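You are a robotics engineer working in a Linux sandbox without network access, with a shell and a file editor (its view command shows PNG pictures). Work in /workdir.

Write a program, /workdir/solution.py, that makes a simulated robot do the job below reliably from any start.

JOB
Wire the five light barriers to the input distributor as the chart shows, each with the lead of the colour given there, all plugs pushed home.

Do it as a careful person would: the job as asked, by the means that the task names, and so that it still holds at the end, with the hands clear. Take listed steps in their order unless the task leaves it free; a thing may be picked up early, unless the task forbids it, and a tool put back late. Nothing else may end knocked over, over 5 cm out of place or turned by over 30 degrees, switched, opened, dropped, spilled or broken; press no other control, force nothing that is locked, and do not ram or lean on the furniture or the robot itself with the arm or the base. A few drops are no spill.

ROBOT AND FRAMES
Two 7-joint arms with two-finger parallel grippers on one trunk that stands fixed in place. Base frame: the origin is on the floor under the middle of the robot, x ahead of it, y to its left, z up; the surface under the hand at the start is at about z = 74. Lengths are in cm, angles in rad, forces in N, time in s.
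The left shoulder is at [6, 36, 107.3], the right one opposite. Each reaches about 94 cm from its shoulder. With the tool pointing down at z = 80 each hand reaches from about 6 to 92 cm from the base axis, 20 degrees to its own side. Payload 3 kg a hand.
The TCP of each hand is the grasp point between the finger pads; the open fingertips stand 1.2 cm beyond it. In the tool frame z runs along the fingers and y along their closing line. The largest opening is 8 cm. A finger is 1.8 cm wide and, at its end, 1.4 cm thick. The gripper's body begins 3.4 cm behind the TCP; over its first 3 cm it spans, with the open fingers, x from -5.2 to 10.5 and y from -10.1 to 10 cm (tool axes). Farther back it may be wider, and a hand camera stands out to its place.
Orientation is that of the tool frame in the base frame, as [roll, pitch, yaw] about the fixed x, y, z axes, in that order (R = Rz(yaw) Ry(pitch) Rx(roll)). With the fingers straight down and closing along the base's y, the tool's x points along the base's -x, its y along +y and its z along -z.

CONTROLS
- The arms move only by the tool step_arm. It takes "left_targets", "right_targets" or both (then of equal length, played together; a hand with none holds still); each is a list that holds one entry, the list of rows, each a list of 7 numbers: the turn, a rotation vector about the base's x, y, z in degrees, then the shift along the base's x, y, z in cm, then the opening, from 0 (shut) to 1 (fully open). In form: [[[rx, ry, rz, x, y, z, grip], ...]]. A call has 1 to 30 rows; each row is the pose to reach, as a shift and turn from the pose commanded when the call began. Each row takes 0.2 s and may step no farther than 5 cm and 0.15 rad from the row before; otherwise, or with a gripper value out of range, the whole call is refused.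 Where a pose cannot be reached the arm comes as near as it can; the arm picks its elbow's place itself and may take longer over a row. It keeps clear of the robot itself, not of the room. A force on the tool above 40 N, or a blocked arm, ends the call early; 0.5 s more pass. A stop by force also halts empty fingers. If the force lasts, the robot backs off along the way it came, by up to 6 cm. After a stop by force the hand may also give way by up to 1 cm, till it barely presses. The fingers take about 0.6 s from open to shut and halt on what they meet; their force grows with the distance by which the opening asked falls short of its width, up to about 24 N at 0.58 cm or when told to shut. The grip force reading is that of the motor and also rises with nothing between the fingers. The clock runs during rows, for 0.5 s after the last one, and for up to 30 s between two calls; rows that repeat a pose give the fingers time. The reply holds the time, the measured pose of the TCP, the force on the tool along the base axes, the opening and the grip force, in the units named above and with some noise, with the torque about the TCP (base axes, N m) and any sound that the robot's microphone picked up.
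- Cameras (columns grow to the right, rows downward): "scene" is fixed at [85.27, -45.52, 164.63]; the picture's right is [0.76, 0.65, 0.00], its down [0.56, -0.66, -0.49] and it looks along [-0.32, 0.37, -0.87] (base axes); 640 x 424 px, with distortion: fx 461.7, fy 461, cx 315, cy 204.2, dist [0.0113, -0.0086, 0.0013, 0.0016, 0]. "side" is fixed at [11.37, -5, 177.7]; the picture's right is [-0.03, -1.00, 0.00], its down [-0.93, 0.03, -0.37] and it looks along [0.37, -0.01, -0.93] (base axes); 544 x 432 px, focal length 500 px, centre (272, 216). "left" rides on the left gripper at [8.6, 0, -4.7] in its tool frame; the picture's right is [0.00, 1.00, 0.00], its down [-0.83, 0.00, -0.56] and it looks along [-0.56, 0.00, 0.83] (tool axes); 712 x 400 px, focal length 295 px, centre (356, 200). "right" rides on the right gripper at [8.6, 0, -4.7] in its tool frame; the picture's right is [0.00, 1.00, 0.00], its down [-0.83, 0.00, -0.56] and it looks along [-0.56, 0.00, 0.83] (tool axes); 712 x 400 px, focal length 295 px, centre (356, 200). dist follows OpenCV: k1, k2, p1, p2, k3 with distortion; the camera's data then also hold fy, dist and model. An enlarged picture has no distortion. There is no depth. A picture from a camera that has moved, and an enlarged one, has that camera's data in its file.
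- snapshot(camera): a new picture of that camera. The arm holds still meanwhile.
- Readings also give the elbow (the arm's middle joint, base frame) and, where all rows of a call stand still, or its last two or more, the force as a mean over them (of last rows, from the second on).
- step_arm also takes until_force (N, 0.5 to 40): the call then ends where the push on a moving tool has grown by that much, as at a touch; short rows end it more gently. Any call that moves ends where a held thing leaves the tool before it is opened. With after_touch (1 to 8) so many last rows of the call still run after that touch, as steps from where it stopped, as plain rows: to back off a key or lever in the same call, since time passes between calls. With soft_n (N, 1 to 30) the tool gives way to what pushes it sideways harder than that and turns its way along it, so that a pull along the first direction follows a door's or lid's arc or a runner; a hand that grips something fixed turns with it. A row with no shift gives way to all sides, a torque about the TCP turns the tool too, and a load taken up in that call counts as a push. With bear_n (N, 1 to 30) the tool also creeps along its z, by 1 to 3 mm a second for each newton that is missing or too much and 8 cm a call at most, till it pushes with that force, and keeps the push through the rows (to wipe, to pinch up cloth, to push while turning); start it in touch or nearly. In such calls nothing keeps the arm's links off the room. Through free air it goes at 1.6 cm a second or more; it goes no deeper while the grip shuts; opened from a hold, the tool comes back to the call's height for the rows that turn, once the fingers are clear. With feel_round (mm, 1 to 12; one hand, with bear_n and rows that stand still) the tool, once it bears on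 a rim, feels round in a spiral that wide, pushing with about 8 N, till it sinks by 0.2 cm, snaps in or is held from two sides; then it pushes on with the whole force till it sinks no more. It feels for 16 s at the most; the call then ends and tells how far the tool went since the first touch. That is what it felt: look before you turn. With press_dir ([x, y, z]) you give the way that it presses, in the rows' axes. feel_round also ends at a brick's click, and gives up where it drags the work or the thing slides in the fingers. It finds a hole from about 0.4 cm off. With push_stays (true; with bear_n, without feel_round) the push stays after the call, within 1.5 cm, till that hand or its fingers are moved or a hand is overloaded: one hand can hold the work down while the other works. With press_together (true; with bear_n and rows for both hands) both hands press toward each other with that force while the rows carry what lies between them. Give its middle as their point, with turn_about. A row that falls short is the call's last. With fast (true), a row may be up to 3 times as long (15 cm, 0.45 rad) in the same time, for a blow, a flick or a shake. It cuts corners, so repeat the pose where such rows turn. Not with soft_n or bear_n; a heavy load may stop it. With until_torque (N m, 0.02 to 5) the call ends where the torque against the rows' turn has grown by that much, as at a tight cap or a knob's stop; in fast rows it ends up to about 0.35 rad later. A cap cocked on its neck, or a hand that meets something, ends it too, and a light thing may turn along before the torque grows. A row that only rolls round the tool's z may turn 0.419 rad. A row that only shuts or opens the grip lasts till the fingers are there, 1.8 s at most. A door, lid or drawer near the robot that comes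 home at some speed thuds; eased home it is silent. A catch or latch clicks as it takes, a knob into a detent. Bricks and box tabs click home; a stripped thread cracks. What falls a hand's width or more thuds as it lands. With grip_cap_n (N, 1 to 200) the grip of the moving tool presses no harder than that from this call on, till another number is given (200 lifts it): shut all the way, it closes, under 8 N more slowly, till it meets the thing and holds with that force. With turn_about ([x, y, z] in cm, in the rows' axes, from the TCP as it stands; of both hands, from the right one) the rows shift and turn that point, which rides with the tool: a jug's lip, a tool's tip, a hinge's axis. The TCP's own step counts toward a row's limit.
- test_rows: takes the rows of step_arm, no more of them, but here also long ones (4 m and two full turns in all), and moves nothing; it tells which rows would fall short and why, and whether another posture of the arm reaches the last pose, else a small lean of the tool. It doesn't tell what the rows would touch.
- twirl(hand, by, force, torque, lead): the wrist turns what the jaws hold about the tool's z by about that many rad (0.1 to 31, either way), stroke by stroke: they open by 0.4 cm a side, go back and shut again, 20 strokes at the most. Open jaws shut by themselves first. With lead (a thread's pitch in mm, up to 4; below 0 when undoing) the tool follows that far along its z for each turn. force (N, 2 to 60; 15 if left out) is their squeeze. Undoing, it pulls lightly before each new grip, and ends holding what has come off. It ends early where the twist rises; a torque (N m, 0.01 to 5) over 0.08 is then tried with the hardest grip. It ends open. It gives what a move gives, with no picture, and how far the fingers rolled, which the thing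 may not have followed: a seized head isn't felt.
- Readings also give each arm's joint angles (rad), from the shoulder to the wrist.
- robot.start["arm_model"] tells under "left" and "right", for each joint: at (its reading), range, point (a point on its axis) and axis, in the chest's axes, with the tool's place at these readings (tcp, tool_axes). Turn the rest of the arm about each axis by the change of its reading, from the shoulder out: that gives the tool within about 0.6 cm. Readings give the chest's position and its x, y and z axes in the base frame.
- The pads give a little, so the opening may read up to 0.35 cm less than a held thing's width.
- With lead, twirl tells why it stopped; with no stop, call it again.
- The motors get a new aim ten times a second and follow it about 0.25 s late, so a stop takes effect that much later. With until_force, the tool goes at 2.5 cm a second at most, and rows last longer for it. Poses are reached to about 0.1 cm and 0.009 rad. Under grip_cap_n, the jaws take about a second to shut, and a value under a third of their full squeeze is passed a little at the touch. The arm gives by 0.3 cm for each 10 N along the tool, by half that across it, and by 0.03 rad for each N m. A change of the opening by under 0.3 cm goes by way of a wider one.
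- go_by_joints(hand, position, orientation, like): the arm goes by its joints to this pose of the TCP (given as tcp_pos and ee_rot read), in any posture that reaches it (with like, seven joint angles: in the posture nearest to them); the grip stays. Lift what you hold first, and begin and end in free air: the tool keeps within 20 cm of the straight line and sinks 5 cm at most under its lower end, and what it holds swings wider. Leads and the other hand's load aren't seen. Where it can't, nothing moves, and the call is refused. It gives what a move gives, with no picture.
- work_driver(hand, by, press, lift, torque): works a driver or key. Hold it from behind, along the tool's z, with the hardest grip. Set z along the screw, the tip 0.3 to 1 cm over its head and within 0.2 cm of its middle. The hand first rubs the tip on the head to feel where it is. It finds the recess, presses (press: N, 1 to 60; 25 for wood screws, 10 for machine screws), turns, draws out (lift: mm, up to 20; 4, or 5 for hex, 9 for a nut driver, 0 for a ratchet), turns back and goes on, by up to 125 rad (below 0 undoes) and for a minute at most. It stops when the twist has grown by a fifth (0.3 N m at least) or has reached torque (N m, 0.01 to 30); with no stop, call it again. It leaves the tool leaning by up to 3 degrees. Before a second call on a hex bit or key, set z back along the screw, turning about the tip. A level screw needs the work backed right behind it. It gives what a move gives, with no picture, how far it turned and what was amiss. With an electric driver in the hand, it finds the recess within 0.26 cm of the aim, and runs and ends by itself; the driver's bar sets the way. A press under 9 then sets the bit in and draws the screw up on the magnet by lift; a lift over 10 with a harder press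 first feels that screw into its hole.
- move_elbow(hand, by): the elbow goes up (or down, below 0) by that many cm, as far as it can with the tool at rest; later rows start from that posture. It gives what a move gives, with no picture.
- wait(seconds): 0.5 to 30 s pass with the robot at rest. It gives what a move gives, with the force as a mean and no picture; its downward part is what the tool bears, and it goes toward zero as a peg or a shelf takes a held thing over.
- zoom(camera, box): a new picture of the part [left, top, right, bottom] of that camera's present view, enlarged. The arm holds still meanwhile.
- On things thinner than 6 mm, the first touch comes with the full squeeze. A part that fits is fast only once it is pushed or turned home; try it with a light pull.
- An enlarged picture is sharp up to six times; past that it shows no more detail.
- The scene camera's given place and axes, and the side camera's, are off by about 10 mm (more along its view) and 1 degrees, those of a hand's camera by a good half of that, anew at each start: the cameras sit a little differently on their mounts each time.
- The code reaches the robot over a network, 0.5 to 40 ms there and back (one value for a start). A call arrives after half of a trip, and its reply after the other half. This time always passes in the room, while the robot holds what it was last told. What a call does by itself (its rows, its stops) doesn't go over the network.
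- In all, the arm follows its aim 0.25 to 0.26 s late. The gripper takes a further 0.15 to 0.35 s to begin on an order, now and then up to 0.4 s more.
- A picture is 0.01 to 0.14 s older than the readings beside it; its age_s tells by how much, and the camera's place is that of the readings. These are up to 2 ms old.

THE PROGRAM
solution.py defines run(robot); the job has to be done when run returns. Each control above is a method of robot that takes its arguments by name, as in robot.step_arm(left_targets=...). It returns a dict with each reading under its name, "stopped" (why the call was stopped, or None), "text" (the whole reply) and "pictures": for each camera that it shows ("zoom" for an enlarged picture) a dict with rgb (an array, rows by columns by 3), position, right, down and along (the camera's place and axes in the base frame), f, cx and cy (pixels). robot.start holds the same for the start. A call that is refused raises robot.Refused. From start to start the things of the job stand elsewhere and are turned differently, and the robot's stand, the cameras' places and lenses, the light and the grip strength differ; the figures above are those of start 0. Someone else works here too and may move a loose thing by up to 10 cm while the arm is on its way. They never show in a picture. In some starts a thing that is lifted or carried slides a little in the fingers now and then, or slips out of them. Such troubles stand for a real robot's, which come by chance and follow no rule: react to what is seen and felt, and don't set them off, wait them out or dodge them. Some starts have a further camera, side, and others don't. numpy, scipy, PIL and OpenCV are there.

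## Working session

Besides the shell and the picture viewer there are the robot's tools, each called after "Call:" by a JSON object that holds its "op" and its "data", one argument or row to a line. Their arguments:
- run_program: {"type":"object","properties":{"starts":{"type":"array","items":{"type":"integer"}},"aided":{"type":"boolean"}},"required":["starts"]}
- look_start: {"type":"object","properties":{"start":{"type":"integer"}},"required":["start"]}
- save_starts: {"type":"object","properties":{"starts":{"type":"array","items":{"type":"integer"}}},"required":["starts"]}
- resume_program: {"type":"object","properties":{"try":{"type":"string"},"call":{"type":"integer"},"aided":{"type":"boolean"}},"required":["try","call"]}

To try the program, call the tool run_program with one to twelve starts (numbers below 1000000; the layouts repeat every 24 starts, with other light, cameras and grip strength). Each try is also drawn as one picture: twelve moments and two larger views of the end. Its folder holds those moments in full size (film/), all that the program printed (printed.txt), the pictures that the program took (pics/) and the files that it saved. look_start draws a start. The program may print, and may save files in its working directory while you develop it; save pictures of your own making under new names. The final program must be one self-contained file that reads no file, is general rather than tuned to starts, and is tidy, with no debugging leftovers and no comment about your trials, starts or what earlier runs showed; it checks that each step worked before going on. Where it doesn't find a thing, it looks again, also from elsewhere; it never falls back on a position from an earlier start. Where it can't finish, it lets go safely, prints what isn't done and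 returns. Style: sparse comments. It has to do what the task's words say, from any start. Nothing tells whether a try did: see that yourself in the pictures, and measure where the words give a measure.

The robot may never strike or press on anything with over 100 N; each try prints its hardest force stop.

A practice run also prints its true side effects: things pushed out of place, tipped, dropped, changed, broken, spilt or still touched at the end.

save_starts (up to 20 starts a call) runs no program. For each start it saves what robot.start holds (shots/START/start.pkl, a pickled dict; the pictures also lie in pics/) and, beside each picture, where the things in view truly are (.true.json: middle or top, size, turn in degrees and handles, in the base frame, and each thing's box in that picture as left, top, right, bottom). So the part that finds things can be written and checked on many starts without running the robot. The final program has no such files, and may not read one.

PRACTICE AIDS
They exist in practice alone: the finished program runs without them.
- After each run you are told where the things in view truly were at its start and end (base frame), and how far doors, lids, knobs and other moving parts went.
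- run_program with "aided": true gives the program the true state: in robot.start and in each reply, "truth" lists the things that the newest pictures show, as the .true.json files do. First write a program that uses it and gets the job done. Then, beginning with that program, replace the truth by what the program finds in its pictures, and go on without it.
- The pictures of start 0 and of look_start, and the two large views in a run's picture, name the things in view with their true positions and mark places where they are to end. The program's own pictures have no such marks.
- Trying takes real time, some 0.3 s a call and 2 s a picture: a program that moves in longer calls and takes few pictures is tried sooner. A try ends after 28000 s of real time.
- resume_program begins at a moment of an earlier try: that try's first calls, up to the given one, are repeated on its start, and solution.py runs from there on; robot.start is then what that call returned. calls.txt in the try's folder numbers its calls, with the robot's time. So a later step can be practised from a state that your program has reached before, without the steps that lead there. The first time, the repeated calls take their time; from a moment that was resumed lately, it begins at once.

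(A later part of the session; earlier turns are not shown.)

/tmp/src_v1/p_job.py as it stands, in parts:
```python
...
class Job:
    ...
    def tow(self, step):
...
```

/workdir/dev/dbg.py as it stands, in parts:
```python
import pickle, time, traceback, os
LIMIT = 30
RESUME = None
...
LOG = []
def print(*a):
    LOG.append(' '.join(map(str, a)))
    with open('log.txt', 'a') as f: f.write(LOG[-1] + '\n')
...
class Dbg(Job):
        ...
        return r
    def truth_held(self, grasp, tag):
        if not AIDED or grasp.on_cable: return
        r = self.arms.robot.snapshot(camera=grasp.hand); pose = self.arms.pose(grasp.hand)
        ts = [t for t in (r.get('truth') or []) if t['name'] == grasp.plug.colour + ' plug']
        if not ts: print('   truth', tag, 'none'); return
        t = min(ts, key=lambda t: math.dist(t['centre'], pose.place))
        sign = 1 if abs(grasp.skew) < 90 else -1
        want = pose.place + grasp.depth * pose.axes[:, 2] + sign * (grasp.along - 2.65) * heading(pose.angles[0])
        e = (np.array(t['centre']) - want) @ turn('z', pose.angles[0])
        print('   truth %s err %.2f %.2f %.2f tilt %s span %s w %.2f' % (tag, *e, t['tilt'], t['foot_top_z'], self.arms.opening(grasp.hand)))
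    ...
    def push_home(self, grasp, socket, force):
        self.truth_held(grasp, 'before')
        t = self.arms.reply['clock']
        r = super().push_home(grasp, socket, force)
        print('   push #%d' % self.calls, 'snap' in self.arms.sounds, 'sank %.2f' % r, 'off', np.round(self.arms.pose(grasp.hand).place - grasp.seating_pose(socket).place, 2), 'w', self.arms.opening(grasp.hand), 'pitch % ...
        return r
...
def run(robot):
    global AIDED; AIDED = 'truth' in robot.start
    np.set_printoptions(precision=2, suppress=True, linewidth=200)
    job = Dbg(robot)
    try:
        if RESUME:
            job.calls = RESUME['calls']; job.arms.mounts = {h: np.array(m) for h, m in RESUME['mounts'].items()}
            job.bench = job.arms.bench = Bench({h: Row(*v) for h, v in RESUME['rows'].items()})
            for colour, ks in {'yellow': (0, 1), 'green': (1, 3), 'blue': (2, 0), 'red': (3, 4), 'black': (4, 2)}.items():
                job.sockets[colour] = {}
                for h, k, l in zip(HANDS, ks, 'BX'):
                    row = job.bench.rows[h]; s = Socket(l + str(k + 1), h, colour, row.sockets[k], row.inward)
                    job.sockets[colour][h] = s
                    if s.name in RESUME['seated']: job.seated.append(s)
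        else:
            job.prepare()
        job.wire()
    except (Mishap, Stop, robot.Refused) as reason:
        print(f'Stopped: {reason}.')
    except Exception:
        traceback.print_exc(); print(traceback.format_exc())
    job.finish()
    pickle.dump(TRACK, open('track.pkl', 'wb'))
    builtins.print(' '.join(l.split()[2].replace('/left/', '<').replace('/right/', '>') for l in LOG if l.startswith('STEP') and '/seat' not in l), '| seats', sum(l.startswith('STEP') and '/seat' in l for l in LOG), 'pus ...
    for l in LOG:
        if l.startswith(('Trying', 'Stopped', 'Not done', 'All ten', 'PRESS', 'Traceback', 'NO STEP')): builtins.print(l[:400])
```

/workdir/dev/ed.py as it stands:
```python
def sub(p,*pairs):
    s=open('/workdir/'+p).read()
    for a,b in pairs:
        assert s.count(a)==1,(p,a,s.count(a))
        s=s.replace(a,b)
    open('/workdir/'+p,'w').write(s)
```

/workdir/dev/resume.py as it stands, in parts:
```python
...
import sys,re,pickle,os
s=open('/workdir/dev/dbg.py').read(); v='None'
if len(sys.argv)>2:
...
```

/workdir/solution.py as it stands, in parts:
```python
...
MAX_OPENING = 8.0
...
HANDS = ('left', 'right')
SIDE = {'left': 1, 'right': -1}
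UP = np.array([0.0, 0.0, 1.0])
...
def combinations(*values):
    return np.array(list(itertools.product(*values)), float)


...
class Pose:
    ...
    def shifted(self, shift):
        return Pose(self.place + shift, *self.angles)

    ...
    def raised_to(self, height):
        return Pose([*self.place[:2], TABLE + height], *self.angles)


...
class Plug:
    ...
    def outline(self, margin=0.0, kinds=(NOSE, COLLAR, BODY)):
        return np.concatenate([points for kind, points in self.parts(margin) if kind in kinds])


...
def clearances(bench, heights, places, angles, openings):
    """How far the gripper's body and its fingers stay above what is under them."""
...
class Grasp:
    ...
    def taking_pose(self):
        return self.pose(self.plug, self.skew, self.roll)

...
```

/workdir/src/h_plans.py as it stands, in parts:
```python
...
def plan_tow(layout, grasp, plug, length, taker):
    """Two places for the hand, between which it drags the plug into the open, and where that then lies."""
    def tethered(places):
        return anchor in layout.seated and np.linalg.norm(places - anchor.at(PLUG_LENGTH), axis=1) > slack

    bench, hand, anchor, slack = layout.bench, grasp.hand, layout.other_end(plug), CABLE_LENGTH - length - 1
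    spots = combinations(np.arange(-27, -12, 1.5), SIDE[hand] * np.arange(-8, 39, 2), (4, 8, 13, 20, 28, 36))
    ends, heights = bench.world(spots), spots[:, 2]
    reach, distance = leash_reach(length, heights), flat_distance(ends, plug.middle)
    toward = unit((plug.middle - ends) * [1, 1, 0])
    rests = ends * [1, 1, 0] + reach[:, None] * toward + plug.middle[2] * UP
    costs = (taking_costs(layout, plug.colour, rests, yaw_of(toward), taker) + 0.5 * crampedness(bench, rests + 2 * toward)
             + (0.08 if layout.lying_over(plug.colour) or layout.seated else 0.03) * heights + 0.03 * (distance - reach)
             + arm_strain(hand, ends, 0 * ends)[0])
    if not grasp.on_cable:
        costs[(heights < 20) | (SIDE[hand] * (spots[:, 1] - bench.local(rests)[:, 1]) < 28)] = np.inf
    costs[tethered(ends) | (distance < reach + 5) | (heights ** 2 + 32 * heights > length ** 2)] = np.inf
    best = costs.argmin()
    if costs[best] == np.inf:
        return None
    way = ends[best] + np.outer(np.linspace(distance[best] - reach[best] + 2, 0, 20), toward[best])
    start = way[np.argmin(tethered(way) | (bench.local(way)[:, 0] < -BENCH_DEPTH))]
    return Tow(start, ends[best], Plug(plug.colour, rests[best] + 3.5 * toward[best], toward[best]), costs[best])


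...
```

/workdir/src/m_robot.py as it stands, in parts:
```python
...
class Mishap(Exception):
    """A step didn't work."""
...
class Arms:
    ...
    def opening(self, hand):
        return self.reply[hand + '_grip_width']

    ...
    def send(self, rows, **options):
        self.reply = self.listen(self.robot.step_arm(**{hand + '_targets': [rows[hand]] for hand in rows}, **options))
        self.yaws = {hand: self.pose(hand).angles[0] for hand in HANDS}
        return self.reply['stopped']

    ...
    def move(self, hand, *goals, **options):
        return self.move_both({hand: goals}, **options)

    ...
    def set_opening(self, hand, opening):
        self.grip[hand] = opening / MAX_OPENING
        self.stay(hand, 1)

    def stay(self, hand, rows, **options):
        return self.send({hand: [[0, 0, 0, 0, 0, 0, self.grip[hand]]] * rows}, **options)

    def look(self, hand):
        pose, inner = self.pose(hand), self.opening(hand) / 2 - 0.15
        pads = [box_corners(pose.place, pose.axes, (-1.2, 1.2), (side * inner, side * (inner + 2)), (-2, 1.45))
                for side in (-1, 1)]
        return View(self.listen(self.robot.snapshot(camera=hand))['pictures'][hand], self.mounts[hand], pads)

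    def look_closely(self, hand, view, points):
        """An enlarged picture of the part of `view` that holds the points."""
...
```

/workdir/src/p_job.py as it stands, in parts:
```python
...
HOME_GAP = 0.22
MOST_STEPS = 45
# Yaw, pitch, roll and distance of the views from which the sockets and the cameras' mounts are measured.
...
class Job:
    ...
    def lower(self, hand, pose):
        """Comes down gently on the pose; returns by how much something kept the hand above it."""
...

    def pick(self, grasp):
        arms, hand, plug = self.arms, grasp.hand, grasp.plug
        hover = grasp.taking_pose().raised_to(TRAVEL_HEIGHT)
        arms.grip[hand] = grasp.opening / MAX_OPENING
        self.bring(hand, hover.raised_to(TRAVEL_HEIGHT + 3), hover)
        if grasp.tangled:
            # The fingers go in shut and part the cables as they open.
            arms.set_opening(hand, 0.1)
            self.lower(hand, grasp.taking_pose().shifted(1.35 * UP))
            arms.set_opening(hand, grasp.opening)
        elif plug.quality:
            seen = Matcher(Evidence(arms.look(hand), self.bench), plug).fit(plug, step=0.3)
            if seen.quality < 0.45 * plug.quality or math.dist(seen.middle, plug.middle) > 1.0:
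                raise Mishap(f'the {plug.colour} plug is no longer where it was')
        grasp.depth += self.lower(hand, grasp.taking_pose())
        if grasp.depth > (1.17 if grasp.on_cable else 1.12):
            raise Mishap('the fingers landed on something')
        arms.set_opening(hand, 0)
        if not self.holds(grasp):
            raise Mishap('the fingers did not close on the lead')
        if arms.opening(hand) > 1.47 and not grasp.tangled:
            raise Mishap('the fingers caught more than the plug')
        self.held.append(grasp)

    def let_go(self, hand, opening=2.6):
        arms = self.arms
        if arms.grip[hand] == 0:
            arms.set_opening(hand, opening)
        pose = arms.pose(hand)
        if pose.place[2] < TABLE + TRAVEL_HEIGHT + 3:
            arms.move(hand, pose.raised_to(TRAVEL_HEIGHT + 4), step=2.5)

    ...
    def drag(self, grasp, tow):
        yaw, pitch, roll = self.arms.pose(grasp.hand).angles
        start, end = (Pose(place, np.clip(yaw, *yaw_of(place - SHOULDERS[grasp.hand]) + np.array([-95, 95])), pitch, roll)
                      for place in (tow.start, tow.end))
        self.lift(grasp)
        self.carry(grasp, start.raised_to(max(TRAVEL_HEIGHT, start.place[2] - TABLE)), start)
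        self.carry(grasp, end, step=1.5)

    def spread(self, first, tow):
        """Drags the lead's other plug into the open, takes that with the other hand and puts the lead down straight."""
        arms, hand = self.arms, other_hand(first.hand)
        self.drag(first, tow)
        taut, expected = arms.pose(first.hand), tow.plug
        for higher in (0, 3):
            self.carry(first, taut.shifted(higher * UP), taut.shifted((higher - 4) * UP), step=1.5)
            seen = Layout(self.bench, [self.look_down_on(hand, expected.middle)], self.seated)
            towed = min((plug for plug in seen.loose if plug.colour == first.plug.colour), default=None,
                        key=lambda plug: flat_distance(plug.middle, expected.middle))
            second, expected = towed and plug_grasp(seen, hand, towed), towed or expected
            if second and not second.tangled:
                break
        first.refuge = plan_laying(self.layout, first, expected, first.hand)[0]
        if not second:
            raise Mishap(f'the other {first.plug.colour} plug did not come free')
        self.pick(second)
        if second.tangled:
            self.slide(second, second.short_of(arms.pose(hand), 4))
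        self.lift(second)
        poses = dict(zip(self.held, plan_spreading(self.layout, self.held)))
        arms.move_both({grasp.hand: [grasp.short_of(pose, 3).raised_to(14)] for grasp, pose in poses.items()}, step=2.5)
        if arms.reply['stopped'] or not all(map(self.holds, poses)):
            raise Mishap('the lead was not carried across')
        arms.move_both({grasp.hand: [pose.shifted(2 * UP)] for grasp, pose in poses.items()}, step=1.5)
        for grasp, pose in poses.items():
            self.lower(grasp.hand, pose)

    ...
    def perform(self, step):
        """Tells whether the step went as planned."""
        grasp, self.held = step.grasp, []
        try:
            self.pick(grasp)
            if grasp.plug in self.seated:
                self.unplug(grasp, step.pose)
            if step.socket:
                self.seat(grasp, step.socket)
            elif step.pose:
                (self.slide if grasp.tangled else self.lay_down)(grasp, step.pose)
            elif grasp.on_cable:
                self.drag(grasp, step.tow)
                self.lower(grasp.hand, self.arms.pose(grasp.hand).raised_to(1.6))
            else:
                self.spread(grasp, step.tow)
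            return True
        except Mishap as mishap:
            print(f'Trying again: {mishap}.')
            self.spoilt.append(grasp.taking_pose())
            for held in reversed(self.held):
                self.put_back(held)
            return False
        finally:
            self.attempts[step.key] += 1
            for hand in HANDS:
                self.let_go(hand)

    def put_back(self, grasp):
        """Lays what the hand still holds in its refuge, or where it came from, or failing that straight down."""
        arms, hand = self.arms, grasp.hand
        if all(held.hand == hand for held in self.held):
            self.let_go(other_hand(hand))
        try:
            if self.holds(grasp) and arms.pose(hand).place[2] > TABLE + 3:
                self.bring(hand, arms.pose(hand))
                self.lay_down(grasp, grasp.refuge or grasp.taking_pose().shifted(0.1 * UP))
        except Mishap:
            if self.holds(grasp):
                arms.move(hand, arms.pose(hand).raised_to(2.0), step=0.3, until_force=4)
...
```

Call:
{"op": "run_program", "data": {
  "starts": [48,49,50,51]
}}

```text
start 48: the program ran to its end; ended at 1532 s after 874 calls; force stops 1, the hardest at 43 N; side effects: none; picture: runs/023_start48/film.png
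truly, at the start (base frame, cm): yellow lead middle [49.6, -2.3, 74.4]; yellow plug middle [49.5, 24.9, 74.7], turned 3.0 degrees; yellow plug middle [48.2, -29.6, 74.7], turned -178.0 degrees; green lead middle [60.8, -14.4, 74.3]; green plug middle [59.2, 13.2, 74.7], turned -3.0 degrees; green plug middle [63.3, -41.9, 74.7], turned -178.0 degrees; blue lead middle [40.1, -14.9, 74.3]; blue plug middle [39.7, 12.7, 74.7], turned 0.0 degrees; blue plug middle [40.2, -42.6, 74.7], turned -180.0 degrees; red lead middle [62.6, 4.7, 74.3]; red plug middle [62.8, 32.4, 74.7], turned 179.0 degrees; red plug middle [62.5, -22.9, 74.7], turned -3.0 degrees; black lead middle [50.2, -8.5, 74.3]; black plug middle [45.5, 18.7, 74.7], turned 9.0 degrees; black plug middle [53.8, -35.8, 74.7], turned -171.0 degrees; wiring chart middle [86.1, -2.7, 87.3], turned -91.0 degrees
truly, at the end (base frame, cm): yellow lead middle [54.8, -1.9, 76.2]; yellow plug middle [63.5, 18.9, 78.2], turned -88.0 degrees; yellow plug middle [63.6, -14.2, 78.2], turned -90.0 degrees; green lead middle [53.7, -5.5, 76.5]; green plug middle [63.6, 13.9, 78.2], turned -89.0 degrees; green plug middle [63.6, -22.6, 78.2], turned -90.0 degrees; blue lead middle [51.0, -5.8, 76.4]; blue plug middle [63.6, 8.9, 78.2], turned -87.0 degrees; blue plug middle [63.5, -10.1, 78.2], turned -84.0 degrees; red lead middle [51.1, -9.8, 76.2]; red plug middle [48.1, -9.5, 74.8], turned -33.0 degrees; red plug middle [63.6, -26.8, 78.2], turned 90.0 degrees; black lead middle [49.9, -11.0, 76.5]; black plug middle [63.6, -1.0, 78.2], turned -89.0 degrees; black plug middle [63.6, -18.4, 78.2], turned -90.0 degrees
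blue<lay green>spread red<spread red<lay green>lay red<lay red>pull black>lay red<lay red<lay red<lay red<lay red<lay red<lay red<lay red<lay red<lay | seats 13 pushes 15 leant 0
Trying again: the fingers landed on something.
Trying again: the red plug did not snap into B4.
PRESS_IN X5 0.23000000000000087
Trying again: the fingers landed on something.
Trying again: the fingers landed on something.
Trying again: the fingers landed on something.
Trying again: the fingers landed on something.
Trying again: the fingers landed on something.
Trying again: the fingers landed on something.
PRESS_IN X2 0.23000000000000087
Trying again: the fingers landed on something.
Trying again: the fingers landed on something.
Stopped: .
Not done: red lead to B4.

start 49: the program ran to its end; ended at 1014 s after 552 calls; force stops 0; side effects: none; picture: runs/023_start49/film.png
truly, at the start (base frame, cm): yellow lead middle [67.9, -13.0, 74.4]; yellow plug middle [62.3, 14.0, 74.7], turned 6.0 degrees; yellow plug middle [73.4, -40.1, 74.7], turned -169.0 degrees; green lead middle [72.7, 2.6, 74.3]; green plug middle [73.0, 30.3, 74.7], turned -1.0 degrees; green plug middle [72.1, -25.0, 74.7], turned 179.0 degrees; blue lead middle [54.0, -10.4, 74.3]; blue plug middle [53.8, 17.2, 74.7], turned 0.0 degrees; blue plug middle [53.8, -38.1, 74.7], turned -180.0 degrees; red lead middle [67.9, -14.9, 74.3]; red plug middle [68.8, 12.3, 74.7], turned 7.0 degrees; red plug middle [66.7, -42.2, 74.7], turned 179.0 degrees; black lead middle [59.5, -4.1, 74.3]; black plug middle [57.8, 23.5, 74.7], turned 3.0 degrees; black plug middle [60.9, -31.7, 74.7], turned -177.0 degrees
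truly, at the end (base frame, cm): yellow lead middle [67.6, -0.2, 76.3]; yellow plug middle [78.6, 19.0, 78.2], turned -90.0 degrees; yellow plug middle [78.6, -14.2, 78.2], turned -91.0 degrees; green lead middle [68.1, -5.3, 75.7]; green plug middle [78.7, 14.0, 78.2], turned -89.0 degrees; green plug middle [78.6, -22.6, 78.2], turned -88.0 degrees; blue lead middle [64.4, -0.7, 75.6]; blue plug middle [78.6, 9.0, 78.2], turned -90.0 degrees; blue plug middle [78.6, -10.0, 78.2], turned -94.0 degrees; red lead middle [66.4, -10.4, 76.0]; red plug middle [78.6, 4.0, 78.2], turned -91.0 degrees; red plug middle [78.6, -26.8, 78.2], turned 92.0 degrees; black lead middle [64.7, -6.4, 76.4]; black plug middle [78.6, -1.0, 78.2], turned -94.0 degrees; black plug middle [78.6, -18.4, 78.2], turned -99.0 degrees
blue<lay red<lay green<spread blue<lay green>lay green>lay green<pull green>lay green>lay | seats 12 pushes 12 leant 0
Trying again: the fingers landed on something.
Trying again: the fingers landed on something.
All ten plugs are home.

start 50: the program ran to its end; ended at 934 s after 493 calls; force stops 0; side effects: none; picture: runs/023_start50/film.png
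truly, at the start (base frame, cm): yellow lead middle [57.7, 8.1, 74.3]; yellow plug middle [58.4, 35.6, 74.7], turned 0.0 degrees; yellow plug middle [58.0, -19.5, 74.7], turned -179.0 degrees; green lead middle [69.9, 6.5, 74.3]; green plug middle [69.6, 34.2, 74.7], turned 0.0 degrees; green plug middle [69.8, -21.1, 74.7], turned -180.0 degrees; blue lead middle [50.4, -9.8, 74.3]; blue plug middle [48.6, 17.8, 74.7], turned 3.0 degrees; blue plug middle [51.9, -37.4, 74.7], turned -177.0 degrees; red lead middle [61.3, -13.0, 74.3]; red plug middle [62.1, 14.2, 74.7], turned 3.0 degrees; red plug middle [59.4, -40.3, 74.7], turned -179.0 degrees; black lead middle [59.5, -0.5, 74.5]; black plug middle [53.3, 26.2, 74.7], turned 2.0 degrees; black plug middle [64.9, -27.2, 74.7], turned 176.0 degrees
truly, at the end (base frame, cm): yellow lead middle [61.7, 6.2, 75.7]; yellow plug middle [73.6, 24.0, 78.2], turned -89.0 degrees; yellow plug middle [73.6, -9.2, 78.2], turned -108.0 degrees; green lead middle [62.5, 0.8, 75.6]; green plug middle [73.7, 19.0, 78.2], turned 92.0 degrees; green plug middle [73.6, -17.6, 78.2], turned -93.0 degrees; blue lead middle [60.2, 1.4, 75.9]; blue plug middle [73.6, 14.0, 78.2], turned -77.0 degrees; blue plug middle [73.6, -5.0, 78.2], turned 90.0 degrees; red lead middle [62.6, -3.5, 75.8]; red plug middle [73.6, 9.0, 78.2], turned 103.0 degrees; red plug middle [73.6, -21.8, 78.2], turned -90.0 degrees; black lead middle [61.0, -0.4, 75.9]; black plug middle [73.6, 4.0, 78.2], turned 92.0 degrees; black plug middle [73.6, -13.4, 78.2], turned -93.0 degrees
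black>lay red<lay blue<lay green<spread black>lay green<lay blue>lay | seats 12 pushes 12 leant 0
All ten plugs are home.

start 51: the program ran to its end; ended at 909 s after 453 calls; force stops 0; side effects: none; picture: runs/023_start51/film.png
truly, at the start (base frame, cm): yellow lead middle [59.3, 0.9, 74.3]; yellow plug middle [59.4, 28.5, 74.7], turned -1.0 degrees; yellow plug middle [58.7, -26.8, 74.7], turned 179.0 degrees; green lead middle [70.4, -8.6, 74.4]; green plug middle [64.1, 18.2, 74.7], turned 12.0 degrees; green plug middle [70.5, -35.6, 74.7], turned 164.0 degrees; blue lead middle [54.2, -10.8, 74.4]; blue plug middle [51.5, 16.4, 74.7], turned 5.0 degrees; blue plug middle [54.8, -38.3, 74.7], turned -177.0 degrees; red lead middle [67.4, 1.1, 74.3]; red plug middle [70.0, 26.8, 74.7], turned 19.0 degrees; red plug middle [60.3, -24.9, 74.7], turned 175.0 degrees; black lead middle [53.1, -1.3, 74.3]; black plug middle [52.4, 26.3, 74.7], turned 6.0 degrees; black plug middle [53.2, -29.0, 74.7], turned -179.0 degrees; wiring chart middle [96.7, -1.2, 87.3], turned -81.0 degrees
truly, at the end (base frame, cm): yellow lead middle [62.6, 5.2, 76.3]; yellow plug middle [73.6, 24.0, 78.2], turned -89.0 degrees; yellow plug middle [73.6, -9.2, 78.2], turned -90.0 degrees; green lead middle [62.6, 0.3, 75.8]; green plug middle [73.6, 19.0, 78.2], turned -89.0 degrees; green plug middle [73.6, -17.6, 78.1], turned -97.0 degrees; blue lead middle [59.4, 5.8, 75.9]; blue plug middle [73.7, 14.0, 78.2], turned -91.0 degrees; blue plug middle [73.6, -5.0, 78.2], turned -91.0 degrees; red lead middle [62.9, -3.3, 75.8]; red plug middle [73.6, 9.0, 78.1], turned -84.0 degrees; red plug middle [73.6, -21.8, 78.2], turned -90.0 degrees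; black lead middle [59.3, -6.0, 75.9]; black plug middle [73.6, 4.0, 78.2], turned -89.0 degrees; black plug middle [73.6, -13.4, 78.2], turned -91.0 degrees
blue<lay green<lay red<lay blue<lay yellow>lay yellow>lay | seats 12 pushes 12 leant 0
All ten plugs are home.
```

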